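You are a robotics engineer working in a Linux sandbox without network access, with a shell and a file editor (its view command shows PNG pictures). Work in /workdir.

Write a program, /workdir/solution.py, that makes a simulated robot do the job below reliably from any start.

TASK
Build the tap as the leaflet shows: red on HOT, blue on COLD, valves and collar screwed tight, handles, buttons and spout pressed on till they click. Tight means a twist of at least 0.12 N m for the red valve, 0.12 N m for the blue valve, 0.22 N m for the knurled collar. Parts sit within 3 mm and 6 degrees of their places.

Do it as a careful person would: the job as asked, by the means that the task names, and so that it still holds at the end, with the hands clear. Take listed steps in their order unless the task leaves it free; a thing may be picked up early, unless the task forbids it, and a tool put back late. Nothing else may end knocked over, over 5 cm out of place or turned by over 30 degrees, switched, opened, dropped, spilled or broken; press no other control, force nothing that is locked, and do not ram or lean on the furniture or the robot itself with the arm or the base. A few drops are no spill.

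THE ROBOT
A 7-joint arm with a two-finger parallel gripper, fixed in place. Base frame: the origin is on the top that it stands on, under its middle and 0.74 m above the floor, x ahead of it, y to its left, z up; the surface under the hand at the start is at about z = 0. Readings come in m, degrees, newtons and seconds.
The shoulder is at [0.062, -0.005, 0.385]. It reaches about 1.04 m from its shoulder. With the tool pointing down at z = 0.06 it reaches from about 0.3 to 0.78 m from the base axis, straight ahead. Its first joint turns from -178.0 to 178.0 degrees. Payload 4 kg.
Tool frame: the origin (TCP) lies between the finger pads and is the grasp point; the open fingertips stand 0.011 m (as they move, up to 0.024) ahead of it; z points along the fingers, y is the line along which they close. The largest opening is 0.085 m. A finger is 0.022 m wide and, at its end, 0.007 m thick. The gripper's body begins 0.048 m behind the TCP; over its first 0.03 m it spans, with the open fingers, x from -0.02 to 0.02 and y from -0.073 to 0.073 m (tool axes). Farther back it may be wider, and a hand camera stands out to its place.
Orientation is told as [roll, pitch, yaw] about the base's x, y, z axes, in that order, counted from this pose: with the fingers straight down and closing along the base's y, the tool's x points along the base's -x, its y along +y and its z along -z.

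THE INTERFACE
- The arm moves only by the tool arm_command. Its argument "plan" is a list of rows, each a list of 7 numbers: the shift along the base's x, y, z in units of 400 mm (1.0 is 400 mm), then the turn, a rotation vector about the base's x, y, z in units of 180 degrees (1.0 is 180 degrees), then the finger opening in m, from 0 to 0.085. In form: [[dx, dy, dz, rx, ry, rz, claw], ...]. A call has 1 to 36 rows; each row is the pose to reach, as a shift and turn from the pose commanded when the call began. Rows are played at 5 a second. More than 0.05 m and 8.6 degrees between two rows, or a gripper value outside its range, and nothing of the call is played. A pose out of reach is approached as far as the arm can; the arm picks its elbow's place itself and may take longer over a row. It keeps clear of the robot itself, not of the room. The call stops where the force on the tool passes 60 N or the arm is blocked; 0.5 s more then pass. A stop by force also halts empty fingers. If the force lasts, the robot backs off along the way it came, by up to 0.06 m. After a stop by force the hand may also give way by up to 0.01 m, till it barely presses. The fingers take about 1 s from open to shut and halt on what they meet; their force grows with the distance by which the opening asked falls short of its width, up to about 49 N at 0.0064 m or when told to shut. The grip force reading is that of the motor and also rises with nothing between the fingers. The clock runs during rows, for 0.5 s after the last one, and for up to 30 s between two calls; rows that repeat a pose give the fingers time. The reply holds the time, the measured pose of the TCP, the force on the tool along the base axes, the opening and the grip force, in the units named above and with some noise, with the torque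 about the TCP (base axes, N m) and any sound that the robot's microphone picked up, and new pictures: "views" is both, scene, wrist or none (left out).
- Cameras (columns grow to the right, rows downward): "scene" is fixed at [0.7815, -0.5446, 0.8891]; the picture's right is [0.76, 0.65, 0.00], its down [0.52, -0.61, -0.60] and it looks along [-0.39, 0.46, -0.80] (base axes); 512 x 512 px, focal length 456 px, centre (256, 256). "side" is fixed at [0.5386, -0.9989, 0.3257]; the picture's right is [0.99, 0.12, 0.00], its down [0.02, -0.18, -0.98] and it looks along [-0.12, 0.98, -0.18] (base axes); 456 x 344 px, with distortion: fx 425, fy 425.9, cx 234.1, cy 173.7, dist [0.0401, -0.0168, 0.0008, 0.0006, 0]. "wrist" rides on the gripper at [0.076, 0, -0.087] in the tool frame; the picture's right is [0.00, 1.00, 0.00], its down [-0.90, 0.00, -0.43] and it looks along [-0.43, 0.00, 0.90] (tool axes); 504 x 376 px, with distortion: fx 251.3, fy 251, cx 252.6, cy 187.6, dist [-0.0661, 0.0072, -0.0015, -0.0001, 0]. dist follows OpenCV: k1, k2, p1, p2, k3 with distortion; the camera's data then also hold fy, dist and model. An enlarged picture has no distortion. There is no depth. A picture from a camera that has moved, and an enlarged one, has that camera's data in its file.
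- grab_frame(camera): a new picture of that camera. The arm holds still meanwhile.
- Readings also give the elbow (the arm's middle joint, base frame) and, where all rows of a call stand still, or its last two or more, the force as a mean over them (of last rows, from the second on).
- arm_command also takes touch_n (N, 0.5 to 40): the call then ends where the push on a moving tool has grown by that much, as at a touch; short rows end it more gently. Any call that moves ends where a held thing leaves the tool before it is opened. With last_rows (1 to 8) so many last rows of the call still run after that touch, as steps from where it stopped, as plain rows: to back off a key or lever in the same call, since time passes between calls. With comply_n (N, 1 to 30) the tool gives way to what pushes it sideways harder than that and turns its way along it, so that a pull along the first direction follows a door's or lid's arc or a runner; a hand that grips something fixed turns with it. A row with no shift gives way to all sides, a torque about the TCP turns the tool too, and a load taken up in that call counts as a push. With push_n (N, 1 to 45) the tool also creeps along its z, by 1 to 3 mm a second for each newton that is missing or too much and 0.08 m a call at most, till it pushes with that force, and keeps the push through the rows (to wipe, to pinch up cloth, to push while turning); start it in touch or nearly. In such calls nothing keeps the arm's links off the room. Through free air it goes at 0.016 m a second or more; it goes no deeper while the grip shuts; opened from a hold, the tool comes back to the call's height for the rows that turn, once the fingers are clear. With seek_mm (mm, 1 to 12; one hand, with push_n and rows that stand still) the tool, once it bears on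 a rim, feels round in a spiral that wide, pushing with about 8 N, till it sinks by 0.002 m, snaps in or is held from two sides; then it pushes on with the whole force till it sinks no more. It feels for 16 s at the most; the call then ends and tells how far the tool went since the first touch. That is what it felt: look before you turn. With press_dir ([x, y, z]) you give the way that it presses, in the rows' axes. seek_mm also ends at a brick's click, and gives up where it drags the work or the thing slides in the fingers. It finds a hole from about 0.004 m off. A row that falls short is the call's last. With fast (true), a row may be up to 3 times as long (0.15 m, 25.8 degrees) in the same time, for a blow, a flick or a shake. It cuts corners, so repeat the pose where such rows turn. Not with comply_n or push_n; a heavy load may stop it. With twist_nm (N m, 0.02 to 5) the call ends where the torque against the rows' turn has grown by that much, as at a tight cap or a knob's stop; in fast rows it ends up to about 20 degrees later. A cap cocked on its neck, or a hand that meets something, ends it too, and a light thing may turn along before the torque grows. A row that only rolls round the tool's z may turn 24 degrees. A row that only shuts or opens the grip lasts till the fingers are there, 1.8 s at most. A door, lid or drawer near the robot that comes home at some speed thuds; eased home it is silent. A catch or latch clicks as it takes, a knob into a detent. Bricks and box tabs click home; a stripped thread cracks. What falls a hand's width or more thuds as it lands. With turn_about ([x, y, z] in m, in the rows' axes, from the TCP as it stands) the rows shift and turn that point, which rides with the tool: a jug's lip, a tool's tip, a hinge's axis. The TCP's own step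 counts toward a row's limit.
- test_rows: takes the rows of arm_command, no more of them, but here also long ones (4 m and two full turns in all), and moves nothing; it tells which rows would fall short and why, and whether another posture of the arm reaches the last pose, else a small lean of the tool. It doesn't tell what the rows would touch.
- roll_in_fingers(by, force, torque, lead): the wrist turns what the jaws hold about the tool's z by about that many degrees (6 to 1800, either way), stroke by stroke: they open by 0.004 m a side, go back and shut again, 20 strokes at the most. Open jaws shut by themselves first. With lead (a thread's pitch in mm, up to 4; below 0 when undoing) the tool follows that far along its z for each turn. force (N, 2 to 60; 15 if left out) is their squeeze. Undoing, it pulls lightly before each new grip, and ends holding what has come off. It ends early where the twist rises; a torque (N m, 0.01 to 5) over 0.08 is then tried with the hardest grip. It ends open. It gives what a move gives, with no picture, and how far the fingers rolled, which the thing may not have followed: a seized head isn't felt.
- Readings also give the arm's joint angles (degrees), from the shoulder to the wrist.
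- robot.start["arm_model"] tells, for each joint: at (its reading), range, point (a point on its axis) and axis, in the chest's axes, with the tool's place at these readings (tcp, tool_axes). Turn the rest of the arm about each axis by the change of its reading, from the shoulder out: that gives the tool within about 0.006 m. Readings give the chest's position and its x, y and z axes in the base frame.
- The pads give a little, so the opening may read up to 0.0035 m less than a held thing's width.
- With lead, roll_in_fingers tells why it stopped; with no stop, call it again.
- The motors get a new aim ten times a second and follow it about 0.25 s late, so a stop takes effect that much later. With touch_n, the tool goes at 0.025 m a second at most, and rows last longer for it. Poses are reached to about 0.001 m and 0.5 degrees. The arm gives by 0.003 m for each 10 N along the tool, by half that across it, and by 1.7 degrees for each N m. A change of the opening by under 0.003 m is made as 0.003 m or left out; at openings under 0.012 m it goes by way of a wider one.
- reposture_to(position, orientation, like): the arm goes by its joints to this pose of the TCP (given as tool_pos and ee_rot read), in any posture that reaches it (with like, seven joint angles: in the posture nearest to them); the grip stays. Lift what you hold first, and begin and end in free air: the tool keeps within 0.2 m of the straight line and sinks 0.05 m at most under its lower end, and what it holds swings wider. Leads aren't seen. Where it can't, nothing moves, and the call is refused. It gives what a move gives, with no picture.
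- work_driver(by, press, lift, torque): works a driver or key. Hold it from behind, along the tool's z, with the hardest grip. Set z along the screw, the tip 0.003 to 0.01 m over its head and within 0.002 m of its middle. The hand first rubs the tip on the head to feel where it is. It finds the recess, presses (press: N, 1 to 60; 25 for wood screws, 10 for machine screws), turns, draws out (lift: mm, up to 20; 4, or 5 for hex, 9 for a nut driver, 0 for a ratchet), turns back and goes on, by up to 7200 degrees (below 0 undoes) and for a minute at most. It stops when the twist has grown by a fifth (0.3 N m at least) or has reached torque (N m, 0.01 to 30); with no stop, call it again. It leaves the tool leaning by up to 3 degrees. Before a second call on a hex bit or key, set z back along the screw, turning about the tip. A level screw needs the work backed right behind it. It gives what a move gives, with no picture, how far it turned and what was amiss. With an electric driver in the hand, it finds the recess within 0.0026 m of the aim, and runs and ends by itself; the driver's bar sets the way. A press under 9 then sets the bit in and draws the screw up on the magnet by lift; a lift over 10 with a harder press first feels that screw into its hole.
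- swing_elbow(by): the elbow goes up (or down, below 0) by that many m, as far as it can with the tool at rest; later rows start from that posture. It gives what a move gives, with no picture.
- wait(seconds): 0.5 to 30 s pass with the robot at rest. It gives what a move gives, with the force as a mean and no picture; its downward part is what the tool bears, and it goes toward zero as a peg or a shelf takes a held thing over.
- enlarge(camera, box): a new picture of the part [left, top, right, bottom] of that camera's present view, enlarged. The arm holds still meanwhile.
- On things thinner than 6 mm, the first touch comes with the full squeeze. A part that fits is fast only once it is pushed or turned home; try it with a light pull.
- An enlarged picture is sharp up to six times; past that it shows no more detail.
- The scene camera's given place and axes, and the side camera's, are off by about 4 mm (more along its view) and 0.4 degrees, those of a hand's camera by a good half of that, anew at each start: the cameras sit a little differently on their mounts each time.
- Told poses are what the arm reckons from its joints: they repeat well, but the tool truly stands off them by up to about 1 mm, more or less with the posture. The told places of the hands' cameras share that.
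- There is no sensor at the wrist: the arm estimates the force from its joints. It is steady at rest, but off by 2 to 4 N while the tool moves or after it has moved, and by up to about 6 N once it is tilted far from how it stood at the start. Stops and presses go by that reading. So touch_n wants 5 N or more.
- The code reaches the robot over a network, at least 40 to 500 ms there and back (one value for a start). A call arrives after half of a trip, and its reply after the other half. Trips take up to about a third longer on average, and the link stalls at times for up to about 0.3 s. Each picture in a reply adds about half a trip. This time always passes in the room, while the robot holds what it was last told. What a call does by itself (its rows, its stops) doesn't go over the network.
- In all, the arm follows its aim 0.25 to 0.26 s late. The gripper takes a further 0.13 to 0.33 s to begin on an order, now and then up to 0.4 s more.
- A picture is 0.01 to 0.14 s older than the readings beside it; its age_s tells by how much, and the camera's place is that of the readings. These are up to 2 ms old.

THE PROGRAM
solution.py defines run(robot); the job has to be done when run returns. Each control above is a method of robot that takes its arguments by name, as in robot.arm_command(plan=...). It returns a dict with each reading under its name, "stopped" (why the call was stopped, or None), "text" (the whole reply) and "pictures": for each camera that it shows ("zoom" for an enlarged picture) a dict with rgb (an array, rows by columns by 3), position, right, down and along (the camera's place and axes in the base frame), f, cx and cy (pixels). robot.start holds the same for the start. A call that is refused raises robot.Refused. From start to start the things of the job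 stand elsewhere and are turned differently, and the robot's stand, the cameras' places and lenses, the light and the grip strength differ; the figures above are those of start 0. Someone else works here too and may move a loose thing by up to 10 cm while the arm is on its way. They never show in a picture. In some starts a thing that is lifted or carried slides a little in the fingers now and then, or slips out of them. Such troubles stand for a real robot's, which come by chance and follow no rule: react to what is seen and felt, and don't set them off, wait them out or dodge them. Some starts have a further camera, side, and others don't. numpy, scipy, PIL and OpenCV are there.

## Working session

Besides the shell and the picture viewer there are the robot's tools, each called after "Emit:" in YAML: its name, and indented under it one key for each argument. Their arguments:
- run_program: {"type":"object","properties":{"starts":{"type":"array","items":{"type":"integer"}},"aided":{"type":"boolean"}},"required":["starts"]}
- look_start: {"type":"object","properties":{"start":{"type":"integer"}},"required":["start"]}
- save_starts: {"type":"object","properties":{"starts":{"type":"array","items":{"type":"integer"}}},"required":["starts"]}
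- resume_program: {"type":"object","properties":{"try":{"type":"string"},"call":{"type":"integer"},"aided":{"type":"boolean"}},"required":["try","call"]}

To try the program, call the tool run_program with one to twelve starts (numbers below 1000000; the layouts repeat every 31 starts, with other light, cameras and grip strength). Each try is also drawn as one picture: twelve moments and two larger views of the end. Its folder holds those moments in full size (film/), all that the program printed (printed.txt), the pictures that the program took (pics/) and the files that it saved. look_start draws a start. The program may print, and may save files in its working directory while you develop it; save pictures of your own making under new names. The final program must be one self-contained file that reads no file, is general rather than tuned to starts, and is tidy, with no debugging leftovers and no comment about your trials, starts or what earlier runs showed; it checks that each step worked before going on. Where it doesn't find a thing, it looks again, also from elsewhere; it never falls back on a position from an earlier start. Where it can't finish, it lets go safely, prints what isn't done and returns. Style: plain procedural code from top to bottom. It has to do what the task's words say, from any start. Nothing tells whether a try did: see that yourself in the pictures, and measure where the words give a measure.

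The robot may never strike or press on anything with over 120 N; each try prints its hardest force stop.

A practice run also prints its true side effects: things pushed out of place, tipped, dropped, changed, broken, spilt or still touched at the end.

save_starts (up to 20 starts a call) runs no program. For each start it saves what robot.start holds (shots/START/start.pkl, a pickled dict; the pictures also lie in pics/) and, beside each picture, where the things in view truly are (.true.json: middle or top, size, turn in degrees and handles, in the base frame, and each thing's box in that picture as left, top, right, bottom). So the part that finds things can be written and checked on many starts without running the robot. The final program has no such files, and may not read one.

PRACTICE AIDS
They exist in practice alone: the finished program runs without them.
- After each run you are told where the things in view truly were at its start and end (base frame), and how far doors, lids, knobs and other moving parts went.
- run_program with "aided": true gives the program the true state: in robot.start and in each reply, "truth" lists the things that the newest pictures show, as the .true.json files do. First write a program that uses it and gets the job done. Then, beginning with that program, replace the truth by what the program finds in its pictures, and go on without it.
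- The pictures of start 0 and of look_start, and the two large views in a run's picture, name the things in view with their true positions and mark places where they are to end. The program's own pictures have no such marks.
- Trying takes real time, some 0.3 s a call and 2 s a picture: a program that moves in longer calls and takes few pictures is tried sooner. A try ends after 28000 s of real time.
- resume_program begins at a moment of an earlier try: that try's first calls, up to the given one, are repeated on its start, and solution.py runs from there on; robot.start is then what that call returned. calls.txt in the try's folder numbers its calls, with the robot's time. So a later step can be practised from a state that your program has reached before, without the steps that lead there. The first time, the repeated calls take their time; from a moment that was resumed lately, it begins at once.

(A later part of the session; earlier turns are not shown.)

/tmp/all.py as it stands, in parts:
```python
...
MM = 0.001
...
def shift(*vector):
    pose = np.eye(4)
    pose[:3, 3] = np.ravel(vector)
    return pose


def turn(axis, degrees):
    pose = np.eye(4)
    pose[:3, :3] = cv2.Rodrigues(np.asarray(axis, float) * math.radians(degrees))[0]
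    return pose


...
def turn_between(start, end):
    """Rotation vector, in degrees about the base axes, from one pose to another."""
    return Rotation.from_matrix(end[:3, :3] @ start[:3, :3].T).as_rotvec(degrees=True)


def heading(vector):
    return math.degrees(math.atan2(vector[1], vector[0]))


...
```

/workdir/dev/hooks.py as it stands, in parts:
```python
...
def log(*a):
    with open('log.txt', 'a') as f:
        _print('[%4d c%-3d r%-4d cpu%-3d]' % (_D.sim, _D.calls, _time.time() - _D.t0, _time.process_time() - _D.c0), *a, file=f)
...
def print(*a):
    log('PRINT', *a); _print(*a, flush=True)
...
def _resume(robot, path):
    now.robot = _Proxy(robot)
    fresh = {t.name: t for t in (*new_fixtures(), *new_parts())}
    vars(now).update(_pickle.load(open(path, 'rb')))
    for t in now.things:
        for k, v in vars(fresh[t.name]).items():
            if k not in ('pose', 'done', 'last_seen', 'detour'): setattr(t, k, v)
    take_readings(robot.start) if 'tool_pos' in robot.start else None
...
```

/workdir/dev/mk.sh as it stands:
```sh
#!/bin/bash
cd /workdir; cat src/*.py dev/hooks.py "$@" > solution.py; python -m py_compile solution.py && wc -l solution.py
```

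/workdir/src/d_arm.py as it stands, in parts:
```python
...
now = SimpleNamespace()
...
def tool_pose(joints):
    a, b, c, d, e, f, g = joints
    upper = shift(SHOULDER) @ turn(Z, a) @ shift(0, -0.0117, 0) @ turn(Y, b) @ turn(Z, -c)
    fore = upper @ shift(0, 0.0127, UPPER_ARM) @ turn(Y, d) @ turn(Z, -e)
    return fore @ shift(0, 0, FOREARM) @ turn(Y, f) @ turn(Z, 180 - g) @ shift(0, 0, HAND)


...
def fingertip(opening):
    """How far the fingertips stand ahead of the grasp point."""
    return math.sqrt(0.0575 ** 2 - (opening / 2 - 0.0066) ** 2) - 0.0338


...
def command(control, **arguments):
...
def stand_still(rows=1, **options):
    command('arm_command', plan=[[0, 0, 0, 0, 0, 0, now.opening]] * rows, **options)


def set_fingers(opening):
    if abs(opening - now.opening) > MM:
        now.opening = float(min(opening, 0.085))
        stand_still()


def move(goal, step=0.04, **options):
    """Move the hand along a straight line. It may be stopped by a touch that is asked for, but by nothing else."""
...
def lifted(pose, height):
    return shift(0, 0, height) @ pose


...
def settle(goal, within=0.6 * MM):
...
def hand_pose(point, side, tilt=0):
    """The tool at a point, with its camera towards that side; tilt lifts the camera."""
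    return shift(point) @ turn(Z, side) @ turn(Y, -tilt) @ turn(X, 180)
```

Emit:
resume_program:
  try: "019_start2"
  call: 328
  aided: true

```text
start 2: the program ran to its end; ended at 717 s after 35 calls; force stops 0; side effects: mixer hot button is still touched; picture: runs/021_start2/film.png
truly, at the start (base frame, m): valve shroud middle [0.7, 0.107, 0.01], turned 97.0 degrees; valve shroud middle [0.498, -0.183, 0.01], turned -170.0 degrees; white spout liner middle [0.386, 0.066, 0.016], turned -62.0 degrees; red valve middle [0.543, -0.238, 0.012], turned -87.0 degrees; red cross handle middle [0.74, 0.192, 0.011], turned -132.0 degrees; red index button middle [0.609, 0.249, 0.008], turned -55.0 degrees; blue valve middle [0.526, -0.017, 0.012], turned -66.0 degrees; blue cross handle middle [0.797, 0.028, 0.011], turned 121.0 degrees; blue index button middle [0.567, -0.088, 0.008], turned -7.0 degrees; knurled collar middle [0.707, 0.303, 0.012], turned 105.0 degrees; swan neck spout middle [0.278, -0.137, 0.081], turned 45.0 degrees; leaflet middle [0.317, 0.24, 0.133], turned 45.0 degrees
truly, at the end (base frame, m): valve shroud middle [0.39, -0.021, 0.08], turned 147.0 degrees; valve shroud middle [0.517, 0.106, 0.08], turned -121.0 degrees; white spout liner middle [0.386, 0.066, 0.016], turned -62.0 degrees; red cross handle middle [0.389, -0.021, 0.104], turned 134.0 degrees; red index button middle [0.389, -0.021, 0.126], turned 45.0 degrees; blue cross handle middle [0.516, 0.106, 0.104], turned 135.0 degrees; blue index button middle [0.567, -0.088, 0.008], turned -7.0 degrees; knurled collar middle [0.707, 0.303, 0.012], turned 105.0 degrees; swan neck spout middle [0.278, -0.137, 0.081], turned 45.0 degrees; leaflet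 middle [0.317, 0.24, 0.133], turned 45.0 degrees
start tool z 151.3 [-1.1 -0.3  1.5] click False [([0.389, -0.021, 0.12], 45.0, 0)]
10 tool z 151.2 [-1.5  0.4 10.1] click False [([0.389, -0.021, 0.12], 45.0, 0)]
20 tool z 151.0 [-3.4  0.3 20.2] click False [([0.389, -0.021, 0.119], 45.0, 0)]
30 tool z 151.0 [-5.5  0.4 30.6] click False [([0.389, -0.021, 0.119], 45.0, 0)]
45 tool z 150.9 [-8.4  0.4 45.7] click False [([0.389, -0.021, 0.119], 45.0, 0)]
up tool z 153.3 [-1.1  0.   0.1] click False [([0.389, -0.021, 0.12], 45.0, 0)]
grip tool z 141.7 [0.1 2.5 1.3] click False [([0.389, -0.021, 0.12], 45.0, 0)]
pull None tool z 141.8 [-0.6  0.7  1. ] click False [([0.389, -0.021, 0.12], 45.0, 0)]
pull None tool z 141.8 [-0.5  0.4 -2.2] click False [([0.389, -0.021, 0.12], 45.0, 0)]
pull None tool z 141.8 [-0.4  0.3 -5.5] click False [([0.389, -0.021, 0.12], 45.0, 0)]
pull None tool z 141.8 [-0.6  0.3 -5.7] click False [([0.389, -0.021, 0.12], 45.0, 0)]
pull None tool z 141.8 [-0.3  0.2 -9. ] click False [([0.389, -0.021, 0.12], 45.0, 0)]
pull None tool z 141.8 [ -0.1   0.2 -12.3] click False [([0.389, -0.021, 0.12], 45.0, 0)]
pull pop tool z 146.5 [-0.8  0.1  0.9] click False [([0.389, -0.021, 0.124], 45.0, 0)]
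pull None tool z 146.4 [-0.9  0.1  0.9] click False [([0.389, -0.021, 0.124], 45.0, 0)]
pull None tool z 147.5 [-0.9  0.3  0. ] click False [([0.389, -0.021, 0.125], 45.0, 0)]
pull None tool z 148.2 [-1.4  0.1 -0.4] click False [([0.389, -0.021, 0.126], 45.0, 0)]
```

```bash
cd /workdir && cat > dev/r_t.py <<'EOF'
def tr(tag):
    r = now.robot.r.enlarge(camera='wrist', box=[168, 150, 336, 276])
    print(tag, 'tool z %.1f' % (now.tool[2, 3] / MM), now.force, 'click', now.clicked, [(t['centre'][2], t['yaw'], t['tilt']) for t in r['truth'] if 'red index' in t['name']])
    now.clicked = False
def run(robot):
    _resume(robot, '/workdir/runs/019_start2/state_06_c294.pkl')
    now.opening = 0; now.clicked = False
    base = hand_pose((0.389, -0.0213, 0), heading(now.tool[:, 0]))
    deep = 0.0016
    for force, gap in ((10, 2), (20, 2), (35, 2), (20, 6), (45, 4)):
        move(lifted(base, 0.17)); set_fingers(0.035)
        settle(lifted(base, 0.1165 + deep + fingertip(0.019))); set_fingers(0)
        move(lifted(now.tool, 0.008), step=0.001); tr('  pulled')
        settle(lifted(base, 0.1165 + 0.0025 + fingertip(0.019))); tr('  lowered')
        set_fingers(0.035); move(lifted(base, 0.17)); set_fingers(0); tr('  free')
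        settle(lifted(base, 0.1513 + gap * MM))
        stand_still(8, push_n=force); tr('push %d from %d' % (force, gap))
        stand_still(8, push_n=10); tr('   10')
        deep = now.tool[2, 3] - 0.1496
EOF
dev/mk.sh dev/r_t.py
```

```text
1539 solution.py
```

Emit:
resume_program:
  try: "019_start2"
  call: 328
  aided: true

```text
start 2: the program ran to its end; ended at 801 s after 108 calls; force stops 0; side effects: mixer hot button is still touched; picture: runs/022_start2/film.png
truly, at the start (base frame, m): valve shroud middle [0.7, 0.107, 0.01], turned 97.0 degrees; valve shroud middle [0.498, -0.183, 0.01], turned -170.0 degrees; white spout liner middle [0.386, 0.066, 0.016], turned -62.0 degrees; red valve middle [0.543, -0.238, 0.012], turned -87.0 degrees; red cross handle middle [0.74, 0.192, 0.011], turned -132.0 degrees; red index button middle [0.609, 0.249, 0.008], turned -55.0 degrees; blue valve middle [0.526, -0.017, 0.012], turned -66.0 degrees; blue cross handle middle [0.797, 0.028, 0.011], turned 121.0 degrees; blue index button middle [0.567, -0.088, 0.008], turned -7.0 degrees; knurled collar middle [0.707, 0.303, 0.012], turned 105.0 degrees; swan neck spout middle [0.278, -0.137, 0.081], turned 45.0 degrees; leaflet middle [0.317, 0.24, 0.133], turned 45.0 degrees
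truly, at the end (base frame, m): valve shroud middle [0.39, -0.021, 0.08], turned 147.0 degrees; valve shroud middle [0.517, 0.106, 0.08], turned -121.0 degrees; white spout liner middle [0.386, 0.066, 0.016], turned -62.0 degrees; red cross handle middle [0.389, -0.021, 0.104], turned 134.0 degrees; red index button middle [0.389, -0.021, 0.118], turned 42.0 degrees; blue cross handle middle [0.516, 0.106, 0.104], turned 135.0 degrees; blue index button middle [0.567, -0.088, 0.008], turned -7.0 degrees; knurled collar middle [0.707, 0.303, 0.012], turned 105.0 degrees; swan neck spout middle [0.278, -0.137, 0.081], turned 45.0 degrees; leaflet middle [0.317, 0.24, 0.133], turned 45.0 degrees
  pulled tool z 150.1 [-0.1  0.2 -1.1] click False [(0.128, 45.0, 0)]
  lowered tool z 142.8 [-0.3 -0.5 -0.3] click False [(0.121, 45.0, 0)]
  free tool z 169.7 [-0.2  0.2 -0.3] click False [(0.12, 46.0, 0)]
push 10 from 2 tool z 150.1 [-2.8 -0.2 11.5] click True [(0.118, 46.0, 0)]
   10 tool z 150.1 [-1.   0.3  8.6] click False [(0.118, 46.0, 0)]
  pulled tool z 149.2 [-0.3  1.  -0.5] click False [(0.126, 46.0, 0)]
  lowered tool z 142.2 [-1.1 -0.6 -0.4] click False [(0.12, 46.0, 0)]
  free tool z 170.2 [-0.2  1.5  0.4] click False [(0.12, 46.0, 0)]
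push 20 from 2 tool z 150.0 [-4.2  0.1 19.1] click True [(0.118, 46.0, 0)]
   10 tool z 150.1 [-2.5  0.1 11.2] click False [(0.118, 46.0, 0)]
  pulled tool z 148.9 [-0.5  0.8 -0.2] click False [(0.127, 46.0, 0)]
  lowered tool z 142.2 [-1.2  0.3  0.8] click False [(0.12, 46.0, 0)]
  free tool z 169.6 [-0.4 -0.5 -0.1] click False [(0.12, 46.0, 0)]
push 35 from 2 tool z 149.9 [-5.4  0.6 33.9] click True [(0.118, 46.0, 0)]
   10 tool z 150.1 [-0.7  0.5 10.2] click False [(0.118, 46.0, 0)]
  pulled tool z 149.3 [-0.7  0.4 -0.5] click False [(0.126, 46.0, 0)]
  lowered tool z 142.4 [-0.3  0.3  1. ] click False [(0.12, 46.0, 1)]
  free tool z 170.0 [-1.3  0.5  0. ] click False [(0.12, 46.0, 0)]
push 20 from 6 tool z 150.0 [-2.6 -0.6 18.4] click True [(0.118, 46.0, 0)]
   10 tool z 150.1 [-1.  -0.3 10.7] click False [(0.118, 46.0, 0)]
  pulled tool z 148.7 [-0.6 -0.6 -0.9] click False [(0.126, 46.0, 0)]
  lowered tool z 143.0 [ 0.4 -1.8 -0.2] click False [(0.121, 46.0, 0)]
  free tool z 170.8 [ 0.3 -0.5  0.1] click False [(0.12, 42.0, 0)]
push 45 from 4 tool z 149.6 [-8.5  0.9 45.3] click True [(0.118, 42.0, 0)]
   10 tool z 149.8 [-2.8  0.3 10.3] click False [(0.118, 42.0, 0)]
```

```bash
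cd /workdir && cat > dev/seg.sh <<'EOF'
#!/bin/bash
# seg.sh RUN from to : log lines between calls
f=$(ls -d /workdir/runs/$1*|head -1)/log.txt
awk -v a=$2 -v b=$3 '{match($0,/ c[0-9]+/); c=substr($0,RSTART+2,RLENGTH-2)+0; if(c>=a&&c<=b)print}' $f | grep -v "   look " | sed -E 's/ r[0-9]+ +cpu[0-9]+ *//; s/ +/ /g; s/stopped in row/row/; s/the force on the tool changed by as much as.*/TOUCH/' | cut -c1-${4:-190}
EOF
chmod +x dev/seg.sh; dev/seg.sh 019 250 277
```

```text
[ 569 c250] fit #99 c250 edges 0.76 moved [-0.3 0. 0.6] [-0.1 -0.2 -0.2]
[ 569 c250] like wrist blue handle on COLD 0.76 (233.1 -254.4 -0.1 | yaw -14.0 tilt 0.1)
[ 571 c251] . arm_c 1 (229.5 -253.3 56.4 | yaw 166.2 tilt 14.9) w74.5 F [ 0.2 -0.3 0.2] J [ -1 71 2 50 -14 46 -139] 
[ 572 c252] . arm_c 1 (230.5 -253.5 55.8 | yaw 165.7 tilt 14.9) w74.5 F [-0.2 -0.7 0.1] J [ -1 71 2 50 -14 46 -140] 
[ 573 c253] . arm_c 1 (230.0 -253.9 57.1 | yaw 166.4 tilt 15.2) w74.5 F [-0.4 -0.9 0. ] J [ -1 71 2 51 -14 45 -139] 
[ 574 c254] . arm_c 1 (229.6 -253.5 55.6 | yaw 165.7 tilt 14.9) w74.5 F [-0.1 -1.4 0.3] J [ -1 71 2 50 -14 46 -140] 
[ 576 c255] . arm_c 6 (229.9 -253.9 26.5 | yaw 166.2 tilt 14.9) w74.5 F [ 0.1 -0.3 0.9] J [ -1 74 2 50 -14 44 -138] {'touch_n': 12} 
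[ 578 c256] . arm_c 1 (229.8 -253.5 26.9 | yaw 166.3 tilt 14.8) w58.0 F [0.2 0.1 0.5] J [ -1 74 2 50 -14 44 -138] 
[ 579 c257] . arm_c 3 (229.8 -253.8 80.6 | yaw 166.3 tilt 14.8) w58.0 F [ 0.7 0.4 -0.8] J [ 0 69 3 51 -14 48 -139] 
[ 581 c258] . repos 0 (185.5 -135.2 155.7 | yaw 173.0 tilt 15.1) w58.0 F [-0.1 -0.4 -0.8] J [ 3 49 1 81 -16 38 -132] 
[ 584 c259] . repos 0 (87.6 1.1 203.0 | yaw -179.8 tilt 14.6) w58.0 F [ 0.2 -0.2 -0.8] J [ 5 30 -2 112 -18 28 -126] 
[ 585 c260] . arm_c 1 (87.7 0.7 202.7 | yaw -179.8 tilt 14.6) w58.0 F [ 0.2 -0.2 -0.9] J [ 5 30 -2 112 -18 28 -126] 
[ 586 c261] . arm_c 1 (86.5 0.3 163.3 | yaw -179.6 tilt 15.0) w58.0 F [-0.3 0.7 -0.8] J [ 3 35 -4 115 -20 20 -123] 
[ 586 c261] TRUE blue cross handle [ 90.7 0.8 148.4] yaw 90 tilt 0
[ 586 c262] hold before [ 3.5 -0. 27. ] [-0.254 -0. -0.967]
[ 586 c262] TRUE blue cross handle [ 90.7 0.8 147.4] yaw 90 tilt 0
[ 586 c263] fit #101 c263 edges 0.63 moved [-0.4 -1. 0.3] [-0.7 0.5 -0.1]
[ 586 c263] like wrist blue handle on COLD 0.63 (88.9 -0.3 136.6 | yaw 0.0 tilt 0.6)
[ 586 c263] hold [ 4.6 -0.5 26.4] [-0.268 0.003 -0.963]
[ 586 c263] fit #102 c262 edges 0.58 moved [ 0.1 -0.7 -0. ] [0. 0. 0.]
[ 588 c264] . arm_c 1 (87.3 -0.6 137.1 | yaw -179.7 tilt 15.2) w58.0 F [ 0. 0.5 -0.8] J [ 1 38 -7 115 -21 16 -121] 
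[ 588 c265] . arm_c 1 (86.5 -0.0 136.5 | yaw -179.6 tilt 15.6) w58.0 F [ 0. 0.4 -1.2] J [ 1 38 -7 116 -22 15 -120] 
[ 590 c266] . arm_c 1 (86.3 0.1 136.0 | yaw -179.7 tilt 15.9) w58.0 F [-0.2 0.3 -1.6] J [ 0 39 -8 116 -22 15 -120] 
[ 591 c267] . arm_c 1 (87.6 -0.5 137.6 | yaw -179.7 tilt 15.2) w58.0 F [ 0.1 -0.1 -0.7] J [ 2 38 -6 115 -22 16 -121] 
[ 593 c268] . arm_c 10 (87.0 -0.1 130.1 | yaw -179.7 tilt 15.2) w58.0 F [ 0. -1. -0.6] J [ 1 39 -7 115 -22 15 -120] {'touch_n': 10} >> row 7: TOUCH
[ 594 c269] . arm_c 2 (86.9 -0.2 163.3 | yaw -179.8 tilt 16.0) w58.0 F [0. 0.1 0.6] J [ 2 35 -6 115 -22 19 -121] 
[ 594 c269] PRINT blue handle on COLD: it does not go on
[ 595 c270] . arm_c 1 (87.5 0.1 162.1 | yaw -179.7 tilt 15.3) w58.0 F [-0.6 -0.3 -0.1] J [ 3 35 -4 115 -22 20 -122] 
[ 595 c270] TRUE blue cross handle [ 92.1 0.8 147.4] yaw 90 tilt 0
[ 595 c271] hold before [ 4.6 -0.5 26.4] [-0.268 0.003 -0.963]
[ 595 c271] TRUE blue cross handle [ 92.1 0.8 147.4] yaw 90 tilt 0
[ 595 c272] fit #104 c272 edges 0.71 moved [ 0.1 -0.3 0.6] [ 0.2 -0.1 -0.1]
[ 595 c272] like wrist blue handle on COLD 0.71 (90.0 -0.7 136.0 | yaw -0.1 tilt 0.1)
[ 595 c272] hold [ 4.5 -0.8 25.8] [-0.265 0.001 -0.964]
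[ 595 c272] fit #105 c271 edges 0.56 moved [ 0.1 -0.7 0. ] [0. 0. 0.]
[ 597 c273] . arm_c 1 (87.7 0.5 136.1 | yaw -179.6 tilt 15.5) w58.0 F [-0.3 -0.2 -1.2] J [ 2 38 -6 116 -23 15 -120] 
[ 598 c274] . arm_c 1 (85.6 -0.4 136.3 | yaw -179.6 tilt 15.5) w58.0 F [-0.1 0.7 -0.7] J [ 1 38 -7 116 -23 15 -119] 
[ 599 c275] . arm_c 1 (88.2 0.0 136.2 | yaw -179.6 tilt 15.5) w58.0 F [ 0.3 0. -0.9] J [ 2 38 -6 116 -23 15 -120] 
[ 599 c276] . arm_c 1 (86.8 0.8 136.1 | yaw -179.7 tilt 15.0) w58.0 F [ 0.2 0.1 -0.6] J [ 2 38 -6 115 -23 16 -120] 
[ 602 c277] . arm_c 10 (86.8 0.0 121.5 | yaw -179.3 tilt 15.5) w58.0 F [-2.6 -0.6 6.9] J [ 0 41 -8 116 -23 13 -118] {'touch_n': 10} 
[ 602 c277] LETGO blue handle on COLD (89.3 -0.7 95.4 | yaw 0.3 tilt 0.2)
```

```bash
cd /workdir && cat > dev/r_t.py <<'EOF'
def run(robot):
    _resume(robot, '/workdir/runs/019_start2/state_06_c294.pkl')
    now.opening = 0; now.clicked = False
    move(shift(0.05, -0.05, 0.08) @ now.tool); stand_still(3)
    T0 = now.tool.copy(); cum = np.zeros(3)
    def go(d, rows=1, hold=0, **k):
        nonlocal cum
        d = np.array(d, float); cum = cum + d
        plan = [list(d * MM / 0.4 * (i + 1) / rows) + [0, 0, 0, 0] for i in range(rows)]
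        command('arm_command', plan=plan + plan[-1:] * hold, **k)
        return '(%4.1f %4.1f %4.1f|%4.1f %4.1f %4.1f)' % (*((now.tool[:3, 3] - T0[:3, 3]) / MM - cum), *turn_between(T0, now.tool))
    for name, seq, k in (('zero', [(0, 0, 0)] * 4, {}), ('x.1', [(0.1, 0, 0)] * 6, {}), ('x.4', [(0.4, 0, 0)] * 6, {}), ('x+-1', [(1, 0, 0), (-1, 0, 0)] * 3, {}), ('z+-5', [(0, 0, 5), (0, 0, -5)] * 3, {}),
                         ('z+-5 hold', [(0, 0, 5), (0, 0, -5)] * 3, dict(hold=4)), ('z-2 x6', [(0, 0, -2)] * 6, {}), ('z 20 slow', [(0, 0, 20), (0, 0, -20)] * 3, dict(rows=10)), ('z 20 touch', [(0, 0, 20), (0, 0, -20)] * 3, dict(rows=10, touch_n=10))):
        print('%-10s' % name, ' '.join(go(d, **k) for d in seq))
EOF
dev/mk.sh dev/r_t.py
```

```text
1534 solution.py
```

Emit:
resume_program:
  try: "019_start2"
  call: 328
  aided: true

```text
start 2: the program ran to its end; ended at 756 s after 54 calls; force stops 0; side effects: none; picture: runs/023_start2/film.png
truly, at the start (base frame, m): valve shroud middle [0.7, 0.107, 0.01], turned 97.0 degrees; valve shroud middle [0.498, -0.183, 0.01], turned -170.0 degrees; white spout liner middle [0.386, 0.066, 0.016], turned -62.0 degrees; red valve middle [0.543, -0.238, 0.012], turned -87.0 degrees; red cross handle middle [0.74, 0.192, 0.011], turned -132.0 degrees; red index button middle [0.609, 0.249, 0.008], turned -55.0 degrees; blue valve middle [0.526, -0.017, 0.012], turned -66.0 degrees; blue cross handle middle [0.797, 0.028, 0.011], turned 121.0 degrees; blue index button middle [0.567, -0.088, 0.008], turned -7.0 degrees; knurled collar middle [0.707, 0.303, 0.012], turned 105.0 degrees; swan neck spout middle [0.278, -0.137, 0.081], turned 45.0 degrees; leaflet middle [0.317, 0.24, 0.133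], turned 45.0 degrees
truly, at the end (base frame, m): valve shroud middle [0.39, -0.021, 0.08], turned 147.0 degrees; valve shroud middle [0.517, 0.106, 0.08], turned -121.0 degrees; white spout liner middle [0.386, 0.066, 0.016], turned -62.0 degrees; red cross handle middle [0.389, -0.021, 0.104], turned 134.0 degrees; red index button middle [0.389, -0.021, 0.12], turned 45.0 degrees; blue cross handle middle [0.516, 0.106, 0.104], turned 135.0 degrees; blue index button middle [0.567, -0.088, 0.008], turned -7.0 degrees; knurled collar middle [0.707, 0.303, 0.012], turned 105.0 degrees; swan neck spout middle [0.278, -0.137, 0.081], turned 45.0 degrees; leaflet middle [0.317, 0.24, 0.133], turned 45.0 degrees
zero       ( 0.0  0.0  0.0| 0.0  0.0  0.0) ( 0.0  0.0  0.0| 0.0  0.0  0.0) ( 0.0  0.0  0.0| 0.0  0.0  0.0) ( 0.0  0.0  0.0| 0.0  0.0  0.0)
x.1        (-0.1  0.0  0.0| 0.0  0.0  0.0) (-0.2  0.0  0.0| 0.0  0.0  0.0) (-0.3  0.0  0.0| 0.0  0.0  0.0) (-0.4  0.0  0.0| 0.0  0.0  0.0) (-0.5  0.0  0.0| 0.0  0.0  0.0) ( 0.4  0.3  0.1| 0.0  0.0  0.0)
x.4        ( 0.0  0.3  0.0| 0.0  0.0  0.0) (-0.4  0.3  0.0| 0.0  0.0  0.0) ( 0.2  0.6 -0.1| 0.0  0.0  0.0) (-0.2  0.5 -0.2| 0.0  0.0  0.0) (-0.6  0.5 -0.1| 0.0  0.0  0.0) ( 0.1  0.8  0.0| 0.0  0.0  0.0)
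x+-1       ( 0.3  0.0 -0.2| 0.0  0.0  0.0) ( 0.1 -0.3  0.8| 0.0  0.0  0.0) ( 0.2  0.0  0.8| 0.0  0.0  0.0) (-0.2 -0.5  0.3| 0.0  0.0  0.0) ( 0.2 -0.1  0.7| 0.1 -0.1  0.0) ( 0.1 -0.3  0.5| 0.0  0.0  0.0)
z+-5       (-0.2 -0.1  0.2| 0.0  0.0  0.0) ( 0.4  0.3  0.2| 0.0  0.0  0.0) ( 0.0  0.3  0.5| 0.1 -0.1  0.0) ( 0.5  0.4  0.1| 0.0  0.0  0.0) ( 0.4  0.3  0.4| 0.1 -0.1  0.0) ( 0.3  0.4 -0.1| 0.0  0.0  0.0)
z+-5 hold  ( 0.1  0.3  0.2| 0.0  0.0  0.0) ( 0.4  0.3  0.5| 0.0  0.0  0.0) ( 0.3  0.3  0.2| 0.0  0.0  0.0) ( 0.1  0.4  0.4| 0.1 -0.1  0.0) (-0.3  0.2  0.0| 0.0  0.0  0.0) ( 0.3  0.2  0.6| 0.0  0.0  0.0)
z-2 x6     ( 0.2  0.0  0.5| 0.0  0.0  0.0) ( 0.0  0.1  0.5| 0.0  0.0  0.0) (-0.1  0.3  0.5| 0.0  0.0  0.0) (-0.2  0.3  0.3| 0.0  0.0  0.0) ( 0.1  0.2  0.4| 0.0  0.0  0.0) ( 0.2  0.1  0.4| 0.1 -0.1  0.0)
z 20 slow  ( 0.6  0.3  0.4| 0.1 -0.1  0.0) ( 0.0  0.3  0.3| 0.0  0.0  0.0) ( 0.1  0.3  0.6| 0.0 -0.1  0.0) ( 0.2  0.5  0.1| 0.0  0.0  0.0) ( 0.4  0.3  0.7| 0.0 -0.1  0.0) ( 0.5  0.5  0.6| 0.0  0.0  0.0)
z 20 touch ( 0.4  0.0  0.5| 0.1 -0.1  0.0) ( 0.0  0.3  0.1| 0.0  0.0  0.0) ( 0.1  0.5  0.8| 0.0 -0.1  0.0) ( 0.5  0.6  0.1| 0.0  0.0  0.0) ( 0.1 -0.2  0.4| 0.0 -0.1  0.0) ( 0.3  0.2 -0.2| 0.1 -0.1  0.0)
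```

```bash
cd /workdir && cat > dev/r_t.py <<'EOF'
def run(robot):
    _resume(robot, '/workdir/runs/019_start2/state_06_c294.pkl')
    now.opening = 0; now.clicked = False
    move(shift(0.05, -0.05, 0.08) @ now.tool); stand_still(3)
    A = now.tool.copy()
    def err(): return '(%4.1f %4.1f %4.1f|%4.1f %4.1f %4.1f)' % (*((now.tool[:3, 3] - A[:3, 3]) / MM), *turn_between(A, now.tool))
    def go(d, rows=1, **k):
        d = np.array(d, float)
        A[:3, 3] += d[:3] * MM; A[:3, :3] = turn(d[3:], 1)[:3, :3] @ A[:3, :3]
        command('arm_command', plan=[list(d[:3] * MM / 0.4 * (i + 1) / rows) + list(d[3:] / 180 * (i + 1) / rows) + [0] for i in range(rows)], **k)
        return err()
    up, down = (0, 0, 3, 0, 0, 0), (0, 0, -3, 0, 0, 0)
    for name, seq in (('r.1', [(0, 0, 0, 0, 0.1, 0)] * 6), ('r.1+z', [(0, 0, 3, 0, 0.1, 0), (0, 0, -3, 0, 0.1, 0)] * 3), ('r1', [(0, 0, 0, 0, 1, 0), (0, 0, 0, 0, -1, 0)] * 3),
                      ('r5,z', [(0, 0, 0, 0, 5, 0), up, down, (0, 0, 0, 0, -5, 0), up, down])):
        print('%-6s' % name, ' '.join(go(d) for d in seq))
    for j in ([10, 25, 0, 100, 10, 50, 20], [-20, 45, 0, 80, -20, 60, -40], [0, 20, 0, 120, 0, 40, 0]):
        A[:] = tool_pose(j)
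        o = Rotation.from_matrix(A[:3, :3] * [-1, 1, -1]).as_euler('xyz', degrees=True)
        command('reposture_to', position=A[:3, 3].tolist(), orientation=o.tolist(), like=j)
        print('rep   ', err(), ' '.join(go(d) for d in ([0] * 6, up, down, up, down)))
EOF
dev/mk.sh dev/r_t.py
```

```text
1540 solution.py
```

Emit:
resume_program:
  try: "019_start2"
  call: 328
  aided: true

```text
start 2: the program ran to its end; ended at 728 s after 44 calls; force stops 0; side effects: none; picture: runs/024_start2/film.png
truly, at the start (base frame, m): valve shroud middle [0.7, 0.107, 0.01], turned 97.0 degrees; valve shroud middle [0.498, -0.183, 0.01], turned -170.0 degrees; white spout liner middle [0.386, 0.066, 0.016], turned -62.0 degrees; red valve middle [0.543, -0.238, 0.012], turned -87.0 degrees; red cross handle middle [0.74, 0.192, 0.011], turned -132.0 degrees; red index button middle [0.609, 0.249, 0.008], turned -55.0 degrees; blue valve middle [0.526, -0.017, 0.012], turned -66.0 degrees; blue cross handle middle [0.797, 0.028, 0.011], turned 121.0 degrees; blue index button middle [0.567, -0.088, 0.008], turned -7.0 degrees; knurled collar middle [0.707, 0.303, 0.012], turned 105.0 degrees; swan neck spout middle [0.278, -0.137, 0.081], turned 45.0 degrees; leaflet middle [0.317, 0.24, 0.133], turned 45.0 degrees
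truly, at the end (base frame, m): valve shroud middle [0.39, -0.021, 0.08], turned 147.0 degrees; valve shroud middle [0.517, 0.106, 0.08], turned -121.0 degrees; white spout liner middle [0.386, 0.066, 0.016], turned -62.0 degrees; red cross handle middle [0.389, -0.021, 0.104], turned 134.0 degrees; red index button middle [0.389, -0.021, 0.12], turned 45.0 degrees; blue cross handle middle [0.516, 0.106, 0.104], turned 135.0 degrees; blue index button middle [0.567, -0.088, 0.008], turned -7.0 degrees; knurled collar middle [0.707, 0.303, 0.012], turned 105.0 degrees; swan neck spout middle [0.278, -0.137, 0.081], turned 45.0 degrees; leaflet middle [0.317, 0.24, 0.133], turned 45.0 degrees
r.1    ( 0.0  0.0 -0.1| 0.0 -0.1  0.0) ( 0.0  0.1 -0.1| 0.0 -0.2 -0.0) ( 0.0  0.1  0.0|-0.1  0.1  0.0) ( 0.0  0.0 -0.1|-0.1  0.0  0.0) ( 0.1  0.0 -0.1|-0.1 -0.1  0.0) ( 0.1  0.0 -0.1|-0.1 -0.2  0.0)
r.1+z  ( 0.2 -0.1 -0.5|-0.1 -0.3  0.0) ( 0.7  0.0 -0.7|-0.3  0.1  0.0) ( 0.4 -0.1 -0.2|-0.2 -0.1  0.0) ( 0.2  0.1 -0.6|-0.3 -0.1  0.0) ( 0.2  0.1 -0.7|-0.3 -0.2  0.0) ( 0.0 -0.4 -0.6| 0.1  0.3  0.0)
r1     ( 0.0 -0.1 -0.9|-0.2 -0.2  0.0) ( 0.5 -0.3 -0.1|-0.0  0.0  0.1) ( 0.2 -0.1 -0.2|-0.3 -0.0  0.1) ( 0.5 -0.5 -0.4|-0.1 -0.1  0.1) ( 0.2 -0.3 -0.6|-0.3 -0.0  0.1) ( 0.5 -0.5 -0.4|-0.1 -0.1  0.1)
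r5,z   ( 0.7 -0.3 -0.3| 0.2 -0.2  0.0) ( 0.3  0.0 -0.5| 0.2 -0.2  0.0) ( 0.1  0.0 -0.5| 0.2 -0.2  0.0) ( 0.7  0.2  0.3| 0.1 -0.2  0.1) ( 0.4  0.3 -0.8| 0.1 -0.2  0.1) ( 0.5  0.3 -0.1| 0.1 -0.2  0.1)
rep    (-0.1  0.5  0.0| 0.1  0.3  0.2) (-0.2  0.1  0.1| 0.2  0.3  0.1) ( 0.0 -0.0  0.5| 0.2  0.3  0.1) ( 0.2  0.1 -0.6| 0.2  0.3 -0.0) ( 0.0  0.2 -0.3| 0.2  0.3  0.1) ( 0.3  0.2  0.0| 0.2  0.3  0.1)
rep    ( 0.1  0.1 -0.4|-0.3  0.2  0.2) ( 0.1  0.4  0.0|-0.3  0.1  0.1) ( 0.1  0.2  0.2|-0.4  0.1  0.1) (-0.0  0.5  0.1|-0.3  0.1  0.1) (-0.0  0.2  0.4|-0.4  0.1  0.1) ( 0.1  0.2  0.3|-0.3  0.1  0.1)
rep    (-0.3 -0.1  0.2| 0.1  0.0  0.1) ( 0.1 -0.3  0.2| 0.1  0.1 -0.0) ( 0.3 -0.2  0.2| 0.1  0.0 -0.0) (-0.1 -0.2 -0.2| 0.1  0.1 -0.0) ( 0.1  0.0 -0.1| 0.1  0.0 -0.0) (-0.2 -0.1 -0.4| 0.1  0.1 -0.0)
```

```bash
cd /workdir && grep "roll_" runs/019_start2/log.txt | sed -E 's/ r[0-9]+ +cpu[0-9]+ *//; s/ +/ /g; s/F \[.*\{/{/' | cut -c1-260; dev/seg.sh 019 82 89 150
```

```text
[ 164 c91 ] . roll_ 0 (-90.2 0.7 97.8 | yaw -165.2 tilt 0.9) w40.3 {'by': 720, 'force': 30, 'torque': 0.35, 'lead': 1.5} >> fingers rolled: 720.0 | strokes: 5
[ 207 c92 ] . roll_ 0 (-90.1 0.7 96.1 | yaw -120.9 tilt 0.9) w39.1 {'by': 720, 'force': 30, 'torque': 0.35, 'lead': 1.5} >> fingers rolled: 354.0 | strokes: 5 | stopped: the twist at the wrist rose to the torque asked for
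[ 220 c93 ] . roll_ 0 (-89.8 1.0 96.1 | yaw -120.6 tilt 0.8) w36.5 {'by': 90, 'force': 30, 'torque': 0.35, 'lead': 1.5} >> fingers rolled: 0.0 | strokes: 2 | stopped: the twist at the wrist rose to the torque asked for
[ 362 c152] . roll_ 0 (90.3 0.2 98.5 | yaw -150.7 tilt 0.6) w41.5 {'by': 720, 'force': 30, 'torque': 0.35, 'lead': 1.5} >> fingers rolled: 720.0 | strokes: 5
[ 415 c153] . roll_ 0 (90.2 0.0 97.3 | yaw -120.7 tilt 0.5) w41.2 {'by': 720, 'force': 30, 'torque': 0.35, 'lead': 1.5} >> fingers rolled: 374.0 | strokes: 6 | stopped: the twist at the wrist rose to the torque asked for
[ 427 c154] . roll_ 0 (89.9 -0.2 97.2 | yaw -121.3 tilt 0.5) w36.5 {'by': 90, 'force': 30, 'torque': 0.35, 'lead': 1.5} >> fingers rolled: 1.0 | strokes: 2 | stopped: the twist at the wrist rose to the torque asked for
[ 867 c428] . roll_ 0 (-0.3 -0.2 105.3 | yaw -119.4 tilt 0.1) w63.5 {'by': 720, 'force': 30, 'torque': 0.45, 'lead': 1.5} >> fingers rolled: 720.0 | strokes: 5
[ 912 c429] . roll_ 0 (0.0 0.4 103.5 | yaw -78.3 tilt 0.2) w63.2 {'by': 720, 'force': 30, 'torque': 0.45, 'lead': 1.5} >> fingers rolled: 358.0 | strokes: 5 | stopped: the twist at the wrist rose to the torque asked for
[ 925 c430] . roll_ 0 (0.2 0.1 103.0 | yaw -78.5 tilt 0.4) w62.1 {'by': 90, 'force': 30, 'torque': 0.45, 'lead': 1.5} >> fingers rolled: 0.0 | strokes: 2 | stopped: the twist at the wrist rose to the torque asked for
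[ 103 c82 ] . arm_c 1 (-90.3 -0.5 160.9 | yaw 15.2 tilt 0.2) w43.5 F [-0.4 -0.7 0.5] J [ -5 28 -1 127 1 24 63] 
[ 104 c83 ] . arm_c 1 (-89.8 -0.2 124.9 | yaw 15.1 tilt 0.2) w43.5 F [-0.2 0.3 0.4] J [ -4 34 -1 128 2 18 62] 
[ 105 c84 ] . arm_c 1 (-89.6 0.3 126.2 | yaw 15.2 tilt 0.4) w43.5 F [-0.2 0.3 -0.1] J [ -5 34 -2 128 1 18 63] 
[ 106 c85 ] . arm_c 1 (-89.8 0.1 125.1 | yaw 15.1 tilt 0.2) w43.5 F [-0.3 0.1 0.3] J [ -4 34 -1 129 2 18 62] 
[ 108 c86 ] . arm_c 5 (-89.9 0.1 100.9 | yaw 15.7 tilt 0.3) w43.5 F [-0.4 -1.1 0.8] J [ -5 38 -1 129 2 12 63] {'touch_n': 12} 
[ 109 c87 ] . arm_c 1 (-89.9 -0.1 101.1 | yaw 15.0 tilt 0.3) w43.5 F [ 0. -0.8 0.3] J [ -4 38 0 129 2 13 62] 
[ 110 c88 ] . arm_c 1 (-90.2 0.2 99.5 | yaw 15.0 tilt 0.2) w43.5 F [-1.3 -1.1 0.4] J [ -4 38 -1 129 2 12 62] 
[ 111 c89 ] . arm_c 1 (-90.1 -0.0 101.0 | yaw 15.5 tilt 0.4) w43.5 F [-0.7 -0.3 0.5] J [ -4 38 0 129 2 13 62] 
```

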